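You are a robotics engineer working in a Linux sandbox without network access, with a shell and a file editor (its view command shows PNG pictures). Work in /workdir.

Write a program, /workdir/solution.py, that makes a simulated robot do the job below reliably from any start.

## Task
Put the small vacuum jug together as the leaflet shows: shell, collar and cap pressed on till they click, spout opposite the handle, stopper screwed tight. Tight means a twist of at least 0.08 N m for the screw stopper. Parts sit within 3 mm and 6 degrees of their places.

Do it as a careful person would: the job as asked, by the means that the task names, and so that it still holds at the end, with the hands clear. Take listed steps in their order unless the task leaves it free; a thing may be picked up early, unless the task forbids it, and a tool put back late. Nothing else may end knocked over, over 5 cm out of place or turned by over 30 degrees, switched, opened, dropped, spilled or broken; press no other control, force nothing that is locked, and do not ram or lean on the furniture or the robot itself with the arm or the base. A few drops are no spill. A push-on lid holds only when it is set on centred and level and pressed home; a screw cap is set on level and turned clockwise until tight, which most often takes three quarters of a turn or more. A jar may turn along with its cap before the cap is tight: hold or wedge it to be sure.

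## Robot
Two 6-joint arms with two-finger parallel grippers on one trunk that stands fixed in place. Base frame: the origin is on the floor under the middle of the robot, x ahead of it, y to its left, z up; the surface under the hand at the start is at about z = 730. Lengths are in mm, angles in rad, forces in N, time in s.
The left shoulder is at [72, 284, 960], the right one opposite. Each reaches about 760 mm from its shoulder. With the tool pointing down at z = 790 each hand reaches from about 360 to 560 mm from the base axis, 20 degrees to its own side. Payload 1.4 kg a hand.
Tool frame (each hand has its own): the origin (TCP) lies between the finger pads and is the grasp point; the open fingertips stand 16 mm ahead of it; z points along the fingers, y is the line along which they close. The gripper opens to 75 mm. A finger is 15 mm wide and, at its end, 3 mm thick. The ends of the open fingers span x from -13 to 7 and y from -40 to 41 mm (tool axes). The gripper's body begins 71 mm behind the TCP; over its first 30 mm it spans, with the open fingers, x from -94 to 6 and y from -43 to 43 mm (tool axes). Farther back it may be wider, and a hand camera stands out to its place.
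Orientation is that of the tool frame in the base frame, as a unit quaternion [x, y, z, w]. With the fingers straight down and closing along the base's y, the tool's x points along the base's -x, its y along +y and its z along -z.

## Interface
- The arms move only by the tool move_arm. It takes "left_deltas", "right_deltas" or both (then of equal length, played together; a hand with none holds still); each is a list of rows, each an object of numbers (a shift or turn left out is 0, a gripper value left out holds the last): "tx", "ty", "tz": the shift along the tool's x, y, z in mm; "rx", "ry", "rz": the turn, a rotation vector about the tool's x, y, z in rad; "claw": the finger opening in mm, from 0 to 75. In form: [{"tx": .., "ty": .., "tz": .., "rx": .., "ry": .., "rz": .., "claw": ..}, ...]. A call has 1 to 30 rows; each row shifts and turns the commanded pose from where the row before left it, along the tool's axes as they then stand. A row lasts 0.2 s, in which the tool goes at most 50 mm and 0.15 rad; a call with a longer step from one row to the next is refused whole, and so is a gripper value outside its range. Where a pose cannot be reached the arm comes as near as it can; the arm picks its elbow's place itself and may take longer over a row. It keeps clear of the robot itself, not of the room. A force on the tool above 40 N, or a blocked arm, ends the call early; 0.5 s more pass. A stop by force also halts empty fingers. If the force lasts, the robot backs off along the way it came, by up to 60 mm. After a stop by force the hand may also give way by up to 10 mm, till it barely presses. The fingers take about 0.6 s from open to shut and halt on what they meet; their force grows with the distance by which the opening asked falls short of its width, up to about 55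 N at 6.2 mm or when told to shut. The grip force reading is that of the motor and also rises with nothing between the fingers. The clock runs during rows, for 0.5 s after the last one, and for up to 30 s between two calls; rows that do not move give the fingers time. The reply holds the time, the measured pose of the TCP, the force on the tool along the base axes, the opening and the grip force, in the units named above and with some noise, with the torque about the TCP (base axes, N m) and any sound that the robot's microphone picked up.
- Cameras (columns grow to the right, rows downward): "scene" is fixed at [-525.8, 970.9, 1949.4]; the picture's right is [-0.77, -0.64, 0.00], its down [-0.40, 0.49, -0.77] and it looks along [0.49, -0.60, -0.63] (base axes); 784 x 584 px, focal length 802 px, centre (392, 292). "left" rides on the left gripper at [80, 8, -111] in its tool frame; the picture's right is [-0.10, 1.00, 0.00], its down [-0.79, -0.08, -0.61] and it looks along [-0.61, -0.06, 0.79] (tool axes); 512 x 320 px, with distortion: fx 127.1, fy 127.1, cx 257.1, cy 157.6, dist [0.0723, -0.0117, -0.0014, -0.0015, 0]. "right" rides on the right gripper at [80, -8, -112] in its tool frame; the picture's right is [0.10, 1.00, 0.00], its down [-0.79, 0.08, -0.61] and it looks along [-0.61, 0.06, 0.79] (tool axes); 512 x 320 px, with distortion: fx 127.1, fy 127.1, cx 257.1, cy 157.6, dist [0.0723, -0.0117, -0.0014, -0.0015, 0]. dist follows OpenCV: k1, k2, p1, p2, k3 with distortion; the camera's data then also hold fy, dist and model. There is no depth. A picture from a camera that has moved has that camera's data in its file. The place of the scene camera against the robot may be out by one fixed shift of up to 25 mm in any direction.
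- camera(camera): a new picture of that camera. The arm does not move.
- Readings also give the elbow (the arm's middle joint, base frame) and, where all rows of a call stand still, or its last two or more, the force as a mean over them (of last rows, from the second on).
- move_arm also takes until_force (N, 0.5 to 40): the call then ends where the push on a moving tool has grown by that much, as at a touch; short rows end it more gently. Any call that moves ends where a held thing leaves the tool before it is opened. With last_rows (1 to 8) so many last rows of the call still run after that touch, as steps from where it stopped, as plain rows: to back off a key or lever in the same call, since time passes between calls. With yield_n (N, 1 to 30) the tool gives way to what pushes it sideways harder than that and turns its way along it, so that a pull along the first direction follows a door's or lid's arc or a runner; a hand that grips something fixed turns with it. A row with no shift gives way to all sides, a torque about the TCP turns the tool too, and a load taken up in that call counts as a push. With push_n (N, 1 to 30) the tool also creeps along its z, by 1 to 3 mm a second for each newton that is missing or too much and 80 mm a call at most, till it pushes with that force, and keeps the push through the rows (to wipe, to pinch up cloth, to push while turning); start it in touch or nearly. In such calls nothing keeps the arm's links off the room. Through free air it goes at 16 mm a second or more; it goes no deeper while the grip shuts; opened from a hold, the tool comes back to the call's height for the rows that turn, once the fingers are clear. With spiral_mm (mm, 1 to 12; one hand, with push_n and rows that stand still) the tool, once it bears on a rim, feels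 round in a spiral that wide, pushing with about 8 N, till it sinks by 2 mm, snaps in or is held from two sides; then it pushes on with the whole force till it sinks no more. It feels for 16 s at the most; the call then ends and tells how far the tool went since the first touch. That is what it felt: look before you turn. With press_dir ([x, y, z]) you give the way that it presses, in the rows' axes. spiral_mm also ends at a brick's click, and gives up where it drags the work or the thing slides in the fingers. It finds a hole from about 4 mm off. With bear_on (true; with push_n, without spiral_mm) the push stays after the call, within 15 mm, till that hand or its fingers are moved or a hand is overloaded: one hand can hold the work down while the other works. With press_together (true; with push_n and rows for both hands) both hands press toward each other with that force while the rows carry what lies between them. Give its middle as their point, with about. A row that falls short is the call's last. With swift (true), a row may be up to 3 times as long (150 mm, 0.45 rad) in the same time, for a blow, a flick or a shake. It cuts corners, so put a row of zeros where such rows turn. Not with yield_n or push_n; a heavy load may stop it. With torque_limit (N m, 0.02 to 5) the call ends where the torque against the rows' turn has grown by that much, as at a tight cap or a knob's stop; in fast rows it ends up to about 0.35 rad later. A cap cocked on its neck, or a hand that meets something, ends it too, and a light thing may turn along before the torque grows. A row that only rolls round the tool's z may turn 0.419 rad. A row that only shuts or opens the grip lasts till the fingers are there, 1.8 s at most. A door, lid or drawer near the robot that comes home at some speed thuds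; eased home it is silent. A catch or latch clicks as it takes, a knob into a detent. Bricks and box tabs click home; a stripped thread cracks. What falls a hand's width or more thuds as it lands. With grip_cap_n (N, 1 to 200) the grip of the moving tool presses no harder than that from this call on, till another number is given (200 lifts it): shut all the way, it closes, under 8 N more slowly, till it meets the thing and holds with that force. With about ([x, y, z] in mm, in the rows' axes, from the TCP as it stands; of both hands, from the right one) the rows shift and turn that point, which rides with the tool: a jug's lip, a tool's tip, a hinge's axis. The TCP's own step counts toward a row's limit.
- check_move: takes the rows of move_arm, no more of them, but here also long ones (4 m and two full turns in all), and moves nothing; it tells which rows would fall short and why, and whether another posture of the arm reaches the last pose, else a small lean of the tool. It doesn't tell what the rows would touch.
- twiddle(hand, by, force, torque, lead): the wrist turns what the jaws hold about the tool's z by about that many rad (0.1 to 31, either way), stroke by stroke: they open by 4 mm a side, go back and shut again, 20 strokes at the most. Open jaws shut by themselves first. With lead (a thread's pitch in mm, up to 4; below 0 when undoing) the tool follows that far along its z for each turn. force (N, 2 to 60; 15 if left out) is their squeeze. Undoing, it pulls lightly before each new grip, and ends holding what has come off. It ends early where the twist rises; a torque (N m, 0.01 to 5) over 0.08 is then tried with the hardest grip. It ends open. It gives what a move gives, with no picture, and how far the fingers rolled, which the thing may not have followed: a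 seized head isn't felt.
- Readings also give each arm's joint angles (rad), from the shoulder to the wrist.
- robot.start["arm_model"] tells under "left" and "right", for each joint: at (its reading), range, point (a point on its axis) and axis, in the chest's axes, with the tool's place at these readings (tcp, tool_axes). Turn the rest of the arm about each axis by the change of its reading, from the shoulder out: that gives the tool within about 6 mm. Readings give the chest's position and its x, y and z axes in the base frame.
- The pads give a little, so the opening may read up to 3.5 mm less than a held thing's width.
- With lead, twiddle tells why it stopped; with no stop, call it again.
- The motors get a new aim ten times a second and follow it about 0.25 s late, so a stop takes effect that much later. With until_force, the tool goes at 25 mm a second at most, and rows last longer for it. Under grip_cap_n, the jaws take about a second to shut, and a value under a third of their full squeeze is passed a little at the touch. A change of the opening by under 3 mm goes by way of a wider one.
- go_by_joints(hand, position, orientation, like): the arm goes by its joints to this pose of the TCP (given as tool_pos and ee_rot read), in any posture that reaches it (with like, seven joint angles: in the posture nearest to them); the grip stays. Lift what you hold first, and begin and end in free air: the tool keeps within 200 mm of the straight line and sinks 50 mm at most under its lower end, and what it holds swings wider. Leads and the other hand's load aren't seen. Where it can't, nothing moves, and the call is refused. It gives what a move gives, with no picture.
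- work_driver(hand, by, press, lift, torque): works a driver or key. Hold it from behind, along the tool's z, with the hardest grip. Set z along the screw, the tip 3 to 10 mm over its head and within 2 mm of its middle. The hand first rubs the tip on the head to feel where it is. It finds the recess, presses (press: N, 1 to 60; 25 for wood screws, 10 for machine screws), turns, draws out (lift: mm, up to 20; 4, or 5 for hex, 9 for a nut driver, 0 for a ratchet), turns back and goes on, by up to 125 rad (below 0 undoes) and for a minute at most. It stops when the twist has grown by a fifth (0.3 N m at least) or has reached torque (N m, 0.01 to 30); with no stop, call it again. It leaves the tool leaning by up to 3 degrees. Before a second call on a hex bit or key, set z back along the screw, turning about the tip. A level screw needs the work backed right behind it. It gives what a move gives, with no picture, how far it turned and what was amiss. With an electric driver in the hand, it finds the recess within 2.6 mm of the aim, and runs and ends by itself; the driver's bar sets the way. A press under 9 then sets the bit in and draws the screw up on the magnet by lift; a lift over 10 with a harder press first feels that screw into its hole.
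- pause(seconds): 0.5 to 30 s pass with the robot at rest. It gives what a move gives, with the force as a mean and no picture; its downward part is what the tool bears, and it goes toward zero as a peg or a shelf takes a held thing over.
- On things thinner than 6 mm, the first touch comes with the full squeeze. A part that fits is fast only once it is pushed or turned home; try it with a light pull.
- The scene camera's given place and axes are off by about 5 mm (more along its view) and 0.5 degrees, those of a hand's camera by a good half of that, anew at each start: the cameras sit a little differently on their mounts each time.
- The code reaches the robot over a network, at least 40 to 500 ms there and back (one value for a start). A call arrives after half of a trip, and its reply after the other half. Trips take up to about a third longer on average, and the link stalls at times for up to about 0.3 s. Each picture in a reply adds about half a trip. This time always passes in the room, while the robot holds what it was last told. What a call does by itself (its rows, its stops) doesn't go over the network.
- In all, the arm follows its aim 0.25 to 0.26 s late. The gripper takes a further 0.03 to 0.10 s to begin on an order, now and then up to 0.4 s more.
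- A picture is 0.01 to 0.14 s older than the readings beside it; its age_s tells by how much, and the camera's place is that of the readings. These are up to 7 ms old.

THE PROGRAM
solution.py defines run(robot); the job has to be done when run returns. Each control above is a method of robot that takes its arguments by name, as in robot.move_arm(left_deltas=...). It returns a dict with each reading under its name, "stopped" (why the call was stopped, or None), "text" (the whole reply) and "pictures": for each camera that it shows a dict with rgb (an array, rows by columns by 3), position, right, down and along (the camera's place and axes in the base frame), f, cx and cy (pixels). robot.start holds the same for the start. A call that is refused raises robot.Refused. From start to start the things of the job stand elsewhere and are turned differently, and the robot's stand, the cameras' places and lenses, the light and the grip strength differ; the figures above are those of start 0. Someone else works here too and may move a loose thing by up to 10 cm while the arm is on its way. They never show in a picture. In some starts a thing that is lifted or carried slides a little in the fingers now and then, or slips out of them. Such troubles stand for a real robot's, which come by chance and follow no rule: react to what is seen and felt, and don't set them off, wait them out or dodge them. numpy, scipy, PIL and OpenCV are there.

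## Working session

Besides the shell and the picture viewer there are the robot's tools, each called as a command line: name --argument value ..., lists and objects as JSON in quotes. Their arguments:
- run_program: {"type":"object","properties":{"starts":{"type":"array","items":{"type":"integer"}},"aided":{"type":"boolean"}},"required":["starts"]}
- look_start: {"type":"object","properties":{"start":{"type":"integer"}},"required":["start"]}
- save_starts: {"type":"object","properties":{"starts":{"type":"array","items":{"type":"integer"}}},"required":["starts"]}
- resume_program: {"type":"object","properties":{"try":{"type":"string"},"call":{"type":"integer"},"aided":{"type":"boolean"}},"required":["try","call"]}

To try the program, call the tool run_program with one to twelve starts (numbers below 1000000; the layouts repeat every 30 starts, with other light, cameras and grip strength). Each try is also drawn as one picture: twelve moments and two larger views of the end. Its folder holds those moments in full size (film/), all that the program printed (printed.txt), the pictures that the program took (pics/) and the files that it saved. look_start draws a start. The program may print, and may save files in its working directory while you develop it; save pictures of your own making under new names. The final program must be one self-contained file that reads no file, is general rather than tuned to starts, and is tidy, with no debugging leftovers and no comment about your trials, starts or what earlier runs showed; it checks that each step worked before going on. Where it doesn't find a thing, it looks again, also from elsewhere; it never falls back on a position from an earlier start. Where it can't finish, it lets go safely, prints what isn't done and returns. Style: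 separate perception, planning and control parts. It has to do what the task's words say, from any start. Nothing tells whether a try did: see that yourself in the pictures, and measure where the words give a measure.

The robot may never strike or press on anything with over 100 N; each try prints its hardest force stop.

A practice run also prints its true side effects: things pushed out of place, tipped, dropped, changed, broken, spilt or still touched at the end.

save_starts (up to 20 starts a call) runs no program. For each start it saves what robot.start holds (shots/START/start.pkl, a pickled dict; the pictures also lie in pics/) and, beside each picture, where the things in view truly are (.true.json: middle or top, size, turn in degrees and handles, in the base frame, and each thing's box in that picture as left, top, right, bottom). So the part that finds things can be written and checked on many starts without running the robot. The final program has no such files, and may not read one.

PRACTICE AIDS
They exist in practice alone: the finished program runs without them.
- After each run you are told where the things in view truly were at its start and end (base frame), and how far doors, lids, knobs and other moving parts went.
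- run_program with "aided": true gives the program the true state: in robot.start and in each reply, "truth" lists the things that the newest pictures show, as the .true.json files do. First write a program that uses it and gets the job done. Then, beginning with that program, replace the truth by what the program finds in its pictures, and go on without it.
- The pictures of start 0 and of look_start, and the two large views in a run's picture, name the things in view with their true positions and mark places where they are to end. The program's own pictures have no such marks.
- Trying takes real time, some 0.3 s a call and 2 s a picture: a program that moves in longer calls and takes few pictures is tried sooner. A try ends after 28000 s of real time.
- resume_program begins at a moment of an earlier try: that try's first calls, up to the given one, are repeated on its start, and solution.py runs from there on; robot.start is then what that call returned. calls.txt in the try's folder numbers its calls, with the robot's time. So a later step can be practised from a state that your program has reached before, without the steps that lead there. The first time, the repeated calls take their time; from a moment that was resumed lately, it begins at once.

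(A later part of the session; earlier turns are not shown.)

```bash
cd /workdir; cat src/e_plan.py src/f_control.py
```

```text
# ======================================================================================
# Planning
# ======================================================================================

PINCH = np.array([-1.0, 0.0, 9.0])
TRUNK = np.vstack([row_of_balls((0, 0, 800, 65), (0, 0, 1500, 65), 12),
                   row_of_balls((40, -400, 830, 85), (40, 400, 830, 85), 14)])


def tool_turn(azimuth, pitch):
    """Fingers down and leaning by `pitch` toward `azimuth`, closing level and across it."""
    return rot(UP * azimuth) @ rot([0, -pitch, 0]) @ np.diag([-1.0, 1.0, -1.0])


def pinching(point, azimuth, pitch):
    turn = tool_turn(azimuth, pitch)
    return Pose(point - turn @ PINCH, turn)


def reachable(world, hand, tool, slack=2.5 * DEG):
    """The joint readings for a pose, if it leaves the joints some room."""
    q = world.reading_for(hand, tool)
    return q if q is not None and world.kin[hand].slack(q) > slack else None


def ball_gap(a, b):
    return (cdist(a[:, :3], b[:, :3]) - a[:, 3:] - b[:, 3]).min() if len(a) and len(b) else np.inf


class Room:
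    """What one arm, with its load, has to keep clear of."""

    def __init__(self, world, hand, gap=None, other=True):
        self.world, self.hand = world, hand
        self.gripper = gripper_balls(world.gaps[hand] if gap is None else gap)
        self.things = {name: world.pose(name) for name in world.parent if world.root(name) != hand}
        self.load = np.vstack([np.zeros((0, 4))] + [placed(world.relative(name, hand), SHAPES[name].balls())
                                                    for name in world.parent if world.root(name) == hand])
        self.other = world.arm_balls(OTHER[hand]) if other else np.zeros((0, 4))

    def clearance(self, q, touching=None):
        """The least gap round the arm. Fingers and load may meet the table and the parts in `touching`."""
        tool, points, _ = self.world.true_chain(self.hand, Joints(q))
        balls = np.vstack([placed(tool, np.vstack([self.load, self.gripper])), link_balls(points)])
        body = len(self.load) + FINGER_BALLS
        firm = balls if touching is None else balls[body:]
        least = min((firm[:, 2] - firm[:, 3]).min() - TABLE, ball_gap(balls, self.other) - 10,
                    ball_gap(balls[:-LINK_BALLS], TRUNK), ball_gap(balls, self.world.obstacles))
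        for name, pose in self.things.items():
            some, shape = firm if name in (touching or ()) else balls, SHAPES[name]
            local = pose.local(some[:, :3])
            near = np.linalg.norm(local - UP * shape.height / 2, axis=1) - some[:, 3] < shape.bound + min(least, 60)
            if near.any():
                least = min(least, (shape.distance(local[near]) - some[near, 3]).min())
        return least

    def raised(self, q, height):
        """The posture with the tool so much higher; it leans where the wrist's range ends."""
        kin = self.world.kin[self.hand]
        tool = kin.forward(q).shifted(UP * height)
        inward = unit((kin.base - tool.p) * [1, 1, 0])
        for shift in range(0, 200, 20):
            high = kin.inverse(tool.shifted(inward * shift))
            if high is not None and high[2] > kin.limits[2, 0] + 5 * DEG:
                return np.clip(high, kin.limits[:, 0] + 3 * DEG, kin.limits[:, 1] - 3 * DEG)
        return q

    def path(self, goal, margin=22):
        """Postures to pass on a free way from here to the goal, as low as can be; None if none is found."""
        start = self.world.joints[self.hand].q
        ends = [(q, self.clearance(q) - 1.5) for q in (start, goal)]

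        def free(a, b):
            count = 2 + int(sweep(a, b) / 18)
            return all(self.clearance(q) >= min(margin, *(gap + 0.15 * sweep(q, end) for end, gap in ends))
                       for q in np.linspace(a, b, count)[np.argsort(np.arange(count) * 0.618 % 1)])

        rise = self.world.tool(self.hand, Joints(goal)).p[2] - self.world.tool(self.hand).p[2]
        tries = [[]] + [[self.raised(start, h + max(rise, 0)), self.raised(goal, h + max(-rise, 0))]
                        for h in (0, 25, 50, 90, 130, 180, 240, 300)]
        dice = np.random.default_rng(0)
        for _ in range(120):
            a, b = (self.raised(q, dice.uniform(0, 250)) for q in (start, goal))
            via = self.raised((a + b) / 2 + dice.normal(0, [0.4, 0.4, 0.4, 0.2, 0.2, 0.2]), 0)
            tries.append([a, via, b])
        for vias in tries:
            way = [start] + vias + [goal]
            if all(self.clearance(q) > min(ends[0][1], ends[1][1], margin) for q in vias) and all(map(free, way, way[1:])):
                return way[1:]
        return None


def sweep(a, b):
    """About how far the hand goes between two postures."""
    return np.linalg.norm((a - b) * [480, 480, 350, 250, 200, 130])


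def parked(world, hand):
    """A posture that is high, drawn back and turned to the arm's own side."""
    kin = world.kin[hand]
    return np.array([0.7 * np.sign(kin.base[1]) * kin.signs[0], -0.25, 1.6, 1.2, np.pi / 2, 0.0])


def viewpoint(world, hand, points, across=None, keep_off=np.zeros((0, 4)), distance=150, elevation=20 * DEG):
    """A free posture from which the hand's camera sees the points from near by, or None.

    The view is best at right angles to `across`; the arm stays away from the balls `keep_off`.
    """
    room, mount, kin = Room(world, hand), world.mount[hand], world.kin[hand]
    room.other = np.vstack([room.other, keep_off])
    middle, dice, count = points.mean(0), np.random.default_rng(1), 1500
    azimuth = heading(kin.base - middle) + dice.uniform(-2.0, 2.0, count)
    height = np.clip(elevation + dice.normal(0, 14 * DEG, count), 2 * DEG, 70 * DEG)
    far = distance * np.exp(np.abs(dice.normal(0, 0.5, count)))
    ways = np.stack([np.cos(azimuth) * np.cos(height), np.sin(azimuth) * np.cos(height), np.sin(height)], 1)
    costs = 2 * np.log(far / distance) + ((height - elevation) / (25 * DEG)) ** 2
    if across is not None:
        costs += 1.5 * (unit(ways[:, :2]) @ unit(across[:2])) ** 2
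    best = (np.inf, None)
    for k in np.argsort(costs):
        if costs[k] > best[0]:
            break
        for _ in range(4):
            sight = unit(mount.R @ [dice.uniform(-0.9, 0.9), dice.uniform(-0.65, -0.25), 1])
            normal = np.cross(sight, -ways[k])
            turn = rot(ways[k] * dice.uniform(-np.pi, np.pi)) @ rot(unit(normal) * np.arccos(-sight @ ways[k]))
            eye = middle + ways[k] * far[k]
            tool = Pose(eye - turn @ mount.p, turn)
            rough = kin.inverse(tool)
            if rough is None or kin.slack(rough) < 0 or (q := reachable(world, hand, tool, 5 * DEG)) is None:
                continue
            cost = costs[k] + sweep(q, world.joints[hand].q) / 1500
            if cost < best[0] and room.clearance(q) > 25:
                view = (tool @ mount).local(points)
                blocked = behind_balls(np.vstack([placed(tool, room.gripper[:-5]), room.other]), points, eye)
                cost += 3 * np.mean(blocked | ~world.lens[hand].shows(view, 12)) + 2 * np.mean(screened(room, middle, eye))
                best = min(best, (cost, q), key=lambda b: b[0])
    return best[1]


def screened(room, point, eye):
    """Whether parts that stand apart from a point hide its surroundings from the eye."""
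    points = point + 25 * np.vstack([np.eye(3), -np.eye(3)])
    mask = np.zeros(len(points), bool)
    for name, pose in room.things.items():
        if np.linalg.norm((pose.p - point)[:2]) > 30:
            mask |= SHAPES[name].hides(pose.local(points), pose.local(eye))
    return mask


# ======================================================================================
# Control
# ======================================================================================

class Trouble(Exception):
    """A step did not work; the job looks again and tries anew."""


class Arms:
    """Moves the arms by their joints. The aim leads each joint by what friction and load hold back."""

    FRICTION = np.array([0.4, 1.1, 0.75, 0.7, 0.75, 0.65]) * DEG
    STIFFNESS = np.array([80, 80, 80, 10, 10, 10]) * 1000.0

    def __init__(self, robot, world):
        self.robot, self.world = robot, world
        self.aim = {hand: world.kin[hand].at.copy() for hand in HANDS}
        self.load = {hand: np.zeros(6) for hand in HANDS}
        self.reply, self.heard = robot.start, []

    def take(self, reply):
        self.reply = reply
        self.heard += [word for word in ("click", "thud", "crack") if word in reply["text"].lower()]
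        for hand in HANDS:
            self.world.note_tool(hand, Pose(reply[hand + "_tool_pos"], Rotation.from_quat(reply[hand + "_ee_rot"]).as_matrix()))
            self.world.gaps[hand] = reply[hand + "_finger_gap"]
        return reply

    def read(self, hand):
        return self.world.joints[hand].q

    def picture(self, camera):
        return self.world.stamp(Picture(camera, self.robot.camera(camera=camera)["pictures"][camera]))

    def play(self, hand, aims, claws=None, **options):
        """Sends one row for each aim, or more where the step is too long for a row."""
        kin, rows = self.world.kin[hand], []
        pose = kin.forward(self.aim[hand])
        for aim, claw in zip(aims, claws or [None] * len(aims)):
            step = pose.inv() @ kin.forward(aim)
            count = 1 + int(max(np.linalg.norm(step.p) / 42, np.linalg.norm(rotvec(step.R)) / 0.13))
            for q in np.linspace(self.aim[hand], aim, count + 1)[1:]:
                step, pose = pose.inv() @ kin.forward(q), kin.forward(q)
                rows.append(dict(zip(("tx", "ty", "tz", "rx", "ry", "rz"), np.r_[step.p, rotvec(step.R)].tolist())))
                if claw is not None:
                    rows[-1]["claw"] = float(np.clip(claw, 0, OPEN))
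            self.aim[hand] = np.array(aim)
        for first in range(0, len(rows), 30):
            reply = self.take(self.robot.move_arm(**{hand + "_deltas": rows[first:first + 30]}, **options))
            if reply["stopped"] or "out of reach" in reply["text"]:
                self.take_over(hand)
                return False
        return True

    def take_over(self, hand):
        """After a stop the robot's aim is its own: sets it to where the arm stands."""
        self.aim[hand] = self.within(hand, self.read(hand) + self.load[hand])
        pose = self.world.kin[hand].forward(self.aim[hand])
        self.take(self.robot.go_by_joints(hand=hand, position=pose.p.tolist(),
                                          orientation=Rotation.from_matrix(pose.R).as_quat().tolist()))

    def within(self, hand, q):
        kin = self.world.kin[hand]
        return np.clip(q, kin.limits[:, 0] + 0.004, kin.limits[:, 1] - 0.004)

    def follow(self, hand, way, pace=30, **options):
        """Goes through postures at `pace` mm a row."""
        points = [self.read(hand)]
        for q in way:
            points += list(np.linspace(points[-1], q, 2 + int(sweep(points[-1], q) / pace))[1:])
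            if pace > 12 and q is not way[-1]:
                points.append(q)
        aims, side = [], np.clip((self.aim[hand] - points[0] - self.load[hand]) / self.FRICTION, -1, 1)
        for before, q in zip(points, points[1:]):
            side = np.clip(side + (q - before) / (0.08 * DEG), -1, 1)
            aims.append(self.within(hand, q + self.load[hand] + 0.85 * side * self.FRICTION))
        return self.play(hand, aims, **options)

    def travel(self, hand, goal):
        way = Room(self.world, hand).path(goal)
        if way is None:
            raise Trouble("no free way for the %s arm" % hand)
        if not self.follow(hand, way):
            raise Trouble("the %s arm was stopped on its way" % hand)

    def posture(self, hand, tool):
        q = self.world.reading_for(hand, tool)
        if q is None or self.world.kin[hand].slack(q) < 0:
            raise Trouble("a pose is out of the %s arm's reach" % hand)
        return q

    def line(self, hand, tool, pace=8, **options):
        """Takes the tool straight to a pose."""
        start = self.world.tool(hand)
        turn = rotvec(tool.R @ start.R.T)
        count = 1 + int((np.linalg.norm(tool.p - start.p) + 200 * np.linalg.norm(turn)) / pace)
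        way = [self.posture(hand, Pose(start.p + s * (tool.p - start.p), rot(s * turn) @ start.R))
               for s in np.arange(1, count + 1) / count]
        return self.follow(hand, way, 12, **options)

    def sway(self, hand, way, cycles=2, lead=0.0, learn=False, strength=1.0, **options):
        """Goes slowly through postures while the aims swing about them, so that the joints don't stick."""
        way = np.array(way)
        count = 4 * cycles
        swing = (-1.0) ** (np.arange(count) // 2) * np.minimum(1.25, 0.85 + 0.06 * np.arange(count)[::-1]) * strength
        along = np.linspace(0, len(way) - 1, count - 2)
        points = np.stack([np.interp(along, range(len(way)), joint) for joint in way.T], 1)
        points = np.vstack([points, way[-1], way[-1]]) + self.load[hand] + lead
        aims = points + swing[:, None] * self.FRICTION * self.world.kin[hand].signs * [1, 1, -1, 1, -1, 1]
        done = self.play(hand, [self.within(hand, q) for q in np.vstack([aims, points[-1]])], **options)
        if done and learn:
            self.load[hand] += learn * (way[-1] - self.read(hand))
        return done

    def settle(self, hand, tool, point=PINCH, within=0.8, rounds=5):
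        """Brings the point (in the tool's frame) to where the pose has it, and learns the joints' load."""
        for turn in range(rounds):
            self.sway(hand, [self.posture(hand, tool)], learn=0.8 if turn < 2 else 0.5)
            if np.linalg.norm((self.world.tool(hand).apply(point) - tool.apply(point)) * [1, 1, 0.6]) < within:
                return True
        return False

    def relax(self, hand):
        """Takes the strain out of the joints."""
        aim = self.within(hand, self.read(hand) + self.load[hand])
        self.play(hand, list(np.linspace(self.aim[hand], aim, 4)[1:]))

    def strain(self, hand, point, force, torque=np.zeros(3)):
        """The lead of the aim at which the arm bears on a point with a force (N) and a torque (N mm)."""
        _, points, axes = self.world.true_chain(hand, self.world.joints[hand])
        return (np.cross(axes, point - points) @ force + axes @ torque) / self.STIFFNESS

    def fingers(self, hand, gap, force=200):
        self.play(hand, [self.aim[hand]] * 3, [gap] * 3, grip_cap_n=force)
        return self.world.gaps[hand]
```

```bash
cd /workdir; cat ex.py dv.py harness.py build.py solution.py
```

```text
from dv import *
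from S import *
import harness, pickle, sys, traceback, collections
Part=collections.namedtuple('Part','pinch width on seat enter clear press')
PARTS={'buffer':Part(17,54,'foot',12,7,11,5),'liner':Part(132,42,'buffer',4,12,13,5),'shell':Part(147,52,'foot',12,11,160,20),
'seal':Part(10,51,'liner',144,6,8,5),'collar':Part(30,59,'shell',133,20,26,20),'infuser':Part(77,32,'collar',-25,56,68,2),
'stopper':Part(21,54,'collar',33,10,24,5),'cap':Part(10,60,'stopper',20,7,8,15)}
class Ex:
    def __init__(s,robot,state=None):
        s.out=open('out.txt','w',buffering=1)
        if state is None:
            s.rb=harness.Logged(robot); s.W=World(robot.start); s.A=Arms(s.rb,s.W); s.data=[]
        else:
            W,aim,load,n=pickle.load(open(state,'rb')); s.rb=harness.Logged(robot,n); s.W=W; s.A=Arms(s.rb,W); s.A.aim,s.A.load=aim,load
        s.k=0
    def save(s,tag): pickle.dump((s.W,s.A.aim,s.A.load,s.rb.n),open(f'state_{tag}.pk','wb')); s.p('STATE',tag)
    def p(s,*a): print('[%d]'%s.rb.n,*a,file=s.out)
    def look(s,*cams,tag=None):
        for c in cams:
            pic=s.A.picture(c); v=fit_picture(s.W,pic,list(s.W.parent))
            s.p(' look',c,' '.join('%s %.2f/%.1f'%(n[:4],*x) for n,x in v.items() if x[0]<.3 or s.W.parent[n] or n=='foot'))
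            cv2.imwrite(f'o_{s.rb.n:03d}_{c}_{tag}.png',overlay(s.W,pic,3 if c!='scene' else 2)[...,::-1])
    def cmp(s,*names):
        T=truth_table(s.rb.truth.values())
        for n in names:
            t=[t for t in s.rb.truth.values() if NAMES.get(t['name'])==n][0]
            P=s.W.pose(n); s.p('  ',n,'est mid',P.apply([0,0,SHAPES[n].height/2]),'z0 %.1f tilt %.1f'%(P.p[2],P.tilt/DEG),'| true',t['centre'],t['foot_top_z'],t['tilt'],t['yaw'],'@',t['call'])
    def st(s,hand,tag):
        r=s.A.reply; T=s.W.tool(hand)
        s.p(' ',tag,'pinch',T.apply(PINCH),'F',r.get(hand+'_ft_force'),'gap',r[hand+'_finger_gap'],r[hand+'_grip_force'],r['stopped'],s.A.heard); s.A.heard=[]
    def boot(s):
        W,A=s.W,s.A
        def fill():
            for n,(p,y,t) in truth_table(s.rb.truth.values()).items():
                if n not in W.parent: W.put_on_table(n,p[:2],y,3)
        fill()
        for c in ('scene','left','right'): fit_picture(W,W.stamp(Picture(c,s.rb.start['pictures'][c])),list(W.parent))
        mid=np.mean([W.pose(n).p for n in W.parent],0)
        for h in HANDS: A.travel(h,parked(W,h))
        s.look('scene'); fill()
        for h in HANDS:
            b=W.kin[h].base; az=heading(mid-b)
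            for r,da,dz,pt,z in ((330,0,-.8,15,980),(400,-.3,.8,25,980),(300,.3,0,0,950)):
                a=az+da; q=reachable(W,h,pinching(np.r_[b[:2]+r*np.array([np.cos(a),np.sin(a)]),z],a+dz,pt*DEG))
                if q is None: s.p('unreach',r); continue
                A.travel(h,q); s.look(h); fill()
            A.travel(h,parked(W,h))
        s.cmp(*W.parent)
    def seat(s,name):
        P=PARTS[name]; on=s.W.pose(P.on); return Pose(on.apply(UP*P.seat),on.R)
    def choose(s,name,hands=HANDS,pitches=(0,10,20,30,40)):
        W=s.W;P=PARTS[name]; here=W.pose(name); seat=s.seat(name); opts=[]
        for h in hands:
            b=W.kin[h].base; room=Room(W,h,min(OPEN,P.width+24),other=False)
            for pt in pitches:
                for d in range(-100,101,20):
                    az=heading(here.p-b)+d*DEG
                    for d2 in range(-100,101,20):
                        az2=heading(seat.p-b)+d2*DEG
                        if name=='collar':
                            if d2 or abs(np.sin(az-here.yaw))>.7: continue
                            az2=az+W.pose('shell').yaw+np.pi-here.yaw
                        opts.append((pt+abs(d)/8+abs(wrap(az2-heading(seat.p-b)))/DEG/8+np.linalg.norm(here.p-b)/50,h,pt*DEG,az,az2,room))
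        for c,h,pt,az,az2,room in sorted(opts,key=lambda o:o[0]):
            qs=[reachable(W,h,pinching(p+UP*(P.pinch+z),a,pt),5*DEG) for p,a,z in ((here.p,az,0),(here.p,az,40),(seat.p,az2,0),(seat.p,az2,P.clear+20))]
            if any(q is None for q in qs): continue
            if room.clearance(qs[0],[name])>6 and room.clearance(qs[2],[name]+[n for n in W.parent if np.linalg.norm((W.pose(n).p-seat.p)[:2])<10])>6:
                s.p('choose',name,h,pt/DEG,az/DEG,az2/DEG); return h,pt,az,az2
        raise Trouble('no grip')
    def pick(s,name,h,pt,az,force=30):
        W,A,P=s.W,s.A,PARTS[name]; o=OTHER[h]
        at=lambda z=0: pinching(W.pose(name).p+UP*(P.pinch+z),az,pt)
        up=SHAPES[name].height-P.pinch+35
        if Room(W,h).path(A.posture(h,at(up))) is None or Room(W,h).clearance(A.posture(h,at()),[name])<6: A.travel(o,parked(W,o))
        A.fingers(h,OPEN); A.travel(h,A.posture(h,at(up))); s.st(h,'above'); s.look(h,tag='above')
        A.line(h,at(6)); A.settle(h,at(4),rounds=1); s.st(h,'down'); s.look(h,tag='down'); n=s.rb.n; ok=A.settle(h,at(),within=1.1); s.st(h,'settled %s %d'%(ok,s.rb.n-n)); s.p('   want',at().apply(PINCH))
        A.fingers(h,0,force); s.st(h,'shut')
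        rel=W.tool(h).inv()@W.pose(name); 
        W.put(name,h,W.pose(name),[1.5,1,1.5,1*DEG,1.5*DEG,2*DEG]); s.p('   rel',rel.apply(UP*P.pinch))
        A.line(h,W.tool(h).shifted(UP*30)); s.st(h,'lifted'); s.look(h,tag='lifted'); s.p('   rel',W.relative(name,h).apply(UP*P.pinch)); s.cmp(name)
    def tool_for(s,name,h,az,z):
        W=s.W; seat=s.seat(name); hold=W.relative(h,name)
        yaw=az-heading(hold.R[:,1])+np.pi/2-seat.yaw
        if name=='collar': yaw=np.pi
        return Pose(seat.apply(UP*z),seat.R@rot(UP*yaw))@hold
    def off(s,name):
        r=s.seat(name).inv()@s.W.pose(name); return 'off %s lean %s'%(r.p,r.R[:2,2]/DEG)
    def hover(s,name,h,az):
        W,A,P=s.W,s.A,PARTS[name]; o=OTHER[h]
        q=A.posture(h,s.tool_for(name,h,az,P.clear+15))
        if Room(W,h).clearance(q,[])<10 or Room(W,h).path(q) is None: A.travel(o,parked(W,o))
        A.travel(h,q); s.st(h,'hover')
        c=s.seat(name).apply(UP*(P.clear+8 if name!='shell' else 100)); pts=c+np.vstack([np.eye(3),-np.eye(3)])*[25,25,20 if name not in('shell','liner') else 70]
        low=W.arm_balls(h,Joints(A.posture(h,s.tool_for(name,h,az,0))),OPEN)
        qo=viewpoint(W,o,pts,(W.tool(h)@W.mount[h]).p-c,low,distance=170 if name not in('shell','liner') else 220)
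        A.travel(o,qo); s.p('   observer',(W.tool(o)@W.mount[o]).p-c)
        W.loosen(name,[1,.3,1,.3*DEG,1*DEG,.3*DEG])
        s.look(h,o,tag='hover'); s.p('  ',s.off(name)); s.cmp(name,P.on)
    def align(s,name,h,az,z,look=True):
        W,A=s.W,s.A; pt=W.relative(name,h).p
        A.line(h,s.tool_for(name,h,az,z)); s.p('   line',s.off(name))
        n=s.rb.n; ok=A.settle(h,s.tool_for(name,h,az,z),pt); s.p('   settled',ok,s.rb.n-n,s.off(name))
        if look:
            s.look(h,OTHER[h],tag='low'); s.p('  ',s.off(name)); s.cmp(name,PARTS[name].on)
            n=s.rb.n; ok=A.settle(h,s.tool_for(name,h,az,z),pt); s.p('   settled',ok,s.rb.n-n,s.off(name))
    def lower(s,name,h,az,z):
        s.A.line(h,s.tool_for(name,h,az,z),pace=3); s.st(h,'lower %.1f'%z); s.p('  ',s.off(name))
    def enter(s,name,h,az,zs,force=1.5):
        W,A=s.W,s.A
        for z0,z1 in zip(zs,zs[1:]):
            way=[A.posture(h,s.tool_for(name,h,az,z)) for z in np.linspace(z0,z1,2+int(abs(z0-z1)/10))]
            A.sway(h,way,2+int(abs(z0-z1)/12)); s.st(h,'enter %.1f'%z1); s.p('  ',s.off(name))
    def push(s,name,h,forces):
        W,A=s.W,s.A; q=A.read(h); f0=0
        for f in forces:
            d=A.strain(h,W.pose(name).p,-UP)
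            A.sway(h,[q+d*f0,q+d*f],2); f0=f; s.st(h,'push %d'%f); s.p('  ',s.off(name))
    def press(s,name,h,forces):
        W,A=s.W,s.A; base=A.read(h)+A.load[h]
        for f in forces:
            aim=A.read(h)+A.load[h]+A.strain(h,W.pose(name).p,-UP*f); d=A.strain(h,W.pose(name).p,-UP); aim+=.7*A.FRICTION*np.clip(d*A.STIFFNESS/60,-1,1)
            A.play(h,list(np.linspace(A.aim[h],A.within(h,aim),5)[1:])); s.st(h,'press %d'%f); s.p('  ',s.off(name))
    def release(s,name,h):
        W,A,P=s.W,s.A,PARTS[name]
        A.relax(h); s.st(h,'relaxed'); pose=W.pose(name)
        A.fingers(h,min(OPEN,P.width+14)); W.put(name,P.on,pose,[2,2,3,2*DEG,2*DEG,3*DEG]); s.st(h,'open')
        A.line(h,W.tool(h).shifted(UP*15)); A.follow(h,[Room(W,h).raised(A.read(h),SHAPES[name].height-P.pinch+25)]); s.look(h,OTHER[h],tag='after'); s.p('  ',s.off(name)); s.cmp(name,P.on,'foot')
    def step(s,name,forces=(3,),**kw):
        s.save('pre_'+name)
        h,pt,az,az2=s.choose(name,**kw); s.pick(name,h,pt,az); s.hover(name,h,az2); P=PARTS[name]
        if P.clear-P.enter>10: s.align(name,h,az2,P.clear+4)
        s.align(name,h,az2,P.enter+5); s.save('low_'+name)
        s.enter(name,h,az2,[P.enter+5,P.enter-3,0,-3])
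        s.push(name,h,forces); s.release(name,h)
def guard(f):
    def run(robot):
        E=[None]
        try: f(robot,E)
        except Exception: traceback.print_exc(); 
    return run
import build, numpy as np, cv2, pickle
S=build.load()
from devlib import sheet, load_start
from geo import NAMES, truth_pos
np.set_printoptions(suppress=True,linewidth=200,precision=2)
def truth_table(things):
    out={}
    for t in things:
        if t['name'] in NAMES:
            n=NAMES[t['name']]; out[n]=(truth_pos(t),np.radians(t['yaw'])+(np.pi if n=='shell' else 0),t['tilt'])
    return out
def read_pose(r,h): return S.Pose(r[h+'_tool_pos'],S.Rotation.from_quat(r[h+'_ee_rot']).as_matrix())
def overlay(W,pic,scale=2,balls=False,names=None,crop=None):
    im=cv2.resize(pic.rgb,None,fx=scale,fy=scale,interpolation=cv2.INTER_CUBIC)
    for o in S.outlines(W,pic,names if names is not None else list(W.parent)):
        for (u,v),w in zip((o.pixels+.5)*scale-.5,o.weights):
            cv2.circle(im,(int(round(u)),int(round(v))),0 if scale<4 else 1,(0,255,0) if w>.7 else (0,255,255),-1)
    if balls:
        cam=pic.frame[0]; h,w=pic.rgb.shape[:2]
        u,v=np.meshgrid(np.arange(w),np.arange(h)); px=np.stack([u,v],-1).reshape(-1,1,2).astype('f4')
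        K=np.array([[pic.focal[0],0,pic.centre[0]],[0,pic.focal[1],pic.centre[1]],[0,0,1]])
        xy=cv2.undistortPoints(px,K,pic.dist).reshape(-1,2); P=cam.apply(np.c_[xy,np.ones(len(xy))]*3000)
        m=np.concatenate([S.behind_balls(pic.arms,p,cam.p) for p in np.array_split(P,20)]).reshape(h,w)
        m=cv2.resize(m.astype('u1'),None,fx=scale,fy=scale,interpolation=cv2.INTER_NEAREST)
        cv2.drawContours(im,cv2.findContours(m,cv2.RETR_LIST,cv2.CHAIN_APPROX_NONE)[0],-1,(255,0,255),1)
    if crop is not None: im=im[crop[1]*scale:crop[3]*scale,crop[0]*scale:crop[2]*scale]
    return im
def side_view(W,pic,name,pose=None,px=4,draw=True,span=None):
    """picture warped onto the vertical plane through the part's axis that faces the camera"""
    S.outlines(W,pic,[]); cam=pic.frame[0]; P=pose or pic.poses[name]; sh=S.SHAPES[name]; eye=P.local(cam.p)
    a=S.unit(eye*[1,1,0]); r=np.cross(S.UP,a); w,z0,z1=span or (sh.radius+8,-12,sh.height+14)
    x=np.arange(-w,w,1/px); z=np.arange(z1,z0,-1/px)
    X=P.apply(x[None,:,None]*r+z[:,None,None]*S.UP)
    im=cv2.remap(pic.rgb,pic.project(cam.local(X)).astype('f4'),None,cv2.INTER_CUBIC)
    im=(255*np.clip(im/max(np.percentile(im,99),60),0,1)**.8).astype('u1')
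    if draw:
        pts=sh.outline(eye,3)[0]; t=(eye@a)/((eye-pts)@a); Q=eye+(pts-eye)*t[:,None]
        for u,v in zip((Q@r+w)*px,(z1-Q[:,2])*px): cv2.circle(im,(int(round(u)),int(round(v))),0,(0,255,0),-1)
    for zz in range(int(z0/10)*10,int(z1),10): cv2.putText(im,str(zz),(0,int((z1-zz)*px)+4),0,.3,(255,0,0))
    return im,np.degrees(np.arctan2(eye[2]-sh.height/2,np.hypot(*eye[:2]))),np.linalg.norm(eye-S.UP*sh.height/2)
def replay(run,cb=None):
    from harness import read_log
    L=read_log(f'/workdir/runs/{run}/log.pk') if not run.startswith('006') else pickle.load(open(f'/workdir/runs/{run}/log.pkl','rb'))
    W=S.World(L[0][2]); pics=[]; seen={}
    for i,(k,a,r) in enumerate(L):
        for n,(p,y,t) in truth_table(r.get('truth') or []).items():
            if t: W.forget(n)
            elif n not in W.parent or np.linalg.norm(p-seen[n])>4: W.put_on_table(n,p[:2],y,2); seen[n]=p
        if 'left_tool_pos' in r and i:
            for h in S.HANDS: W.note_tool(h,read_pose(r,h)); W.gaps[h]=r[h+'_finger_gap']
        for c,d in (r.get('pictures') or {}).items():
            pic=W.stamp(S.Picture(c,d)); v=S.fit_picture(W,pic,list(W.parent)); S.outlines(W,pic,[])
            pics.append((i,pic,v,{n:pic.frame[0].inv()@p for n,p in pic.poses.items()}))
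            if cb: cb(W,i,pic,v)
    return W,pics
"""dev wrapper: logs every call for offline study"""
import pickle, zlib, numpy as np, time
class Logged:
    def __init__(s,robot,first=0):
        s.robot=robot; s.start=robot.start; s.Refused=robot.Refused; s.n=first; s.f=open('log.pk','wb'); s.dump('start',{},robot.start); s.truth={}; s.note(robot.start)
    def dump(s,k,a,r): pickle.dump((k,a,r),s.f); s.f.flush()
    def note(s,r):
        for t in r.get('truth') or []: s.truth[t['name']]=dict(t,call=s.n)
    def __getattr__(s,k):
        def call(**a):
            r=getattr(s.robot,k)(**a); s.n+=1; s.dump(k,a,r); s.note(r); return r
        return call
def read_log(path):
    out=[]
    with open(path,'rb') as f:
        while True:
            try: out.append(pickle.load(f))
            except Exception: return out
import sys,glob
def source(): return ''.join(open(f).read() for f in sorted(glob.glob('/workdir/src/[a-z]_*.py')))
def load():
    import types
    m=types.ModuleType('S'); sys.modules['S']=m
    for f in sorted(glob.glob('/workdir/src/[a-z]_*.py')): exec(compile(open(f).read(),f,'exec'),m.__dict__)
    return m
if __name__=='__main__':
    open('/workdir/solution.py','w').write(source())
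import sys; sys.path.insert(0,'/workdir')
from ex import *
def run(robot):
    e=Ex(robot,'/workdir/runs/013_start27/state_pre_shell.pk')
    e.step('shell',(3,8,12,16,20)); e.step('seal',(3,8)); e.step('collar',(3,8,12,16,20)); e.save('end')
```

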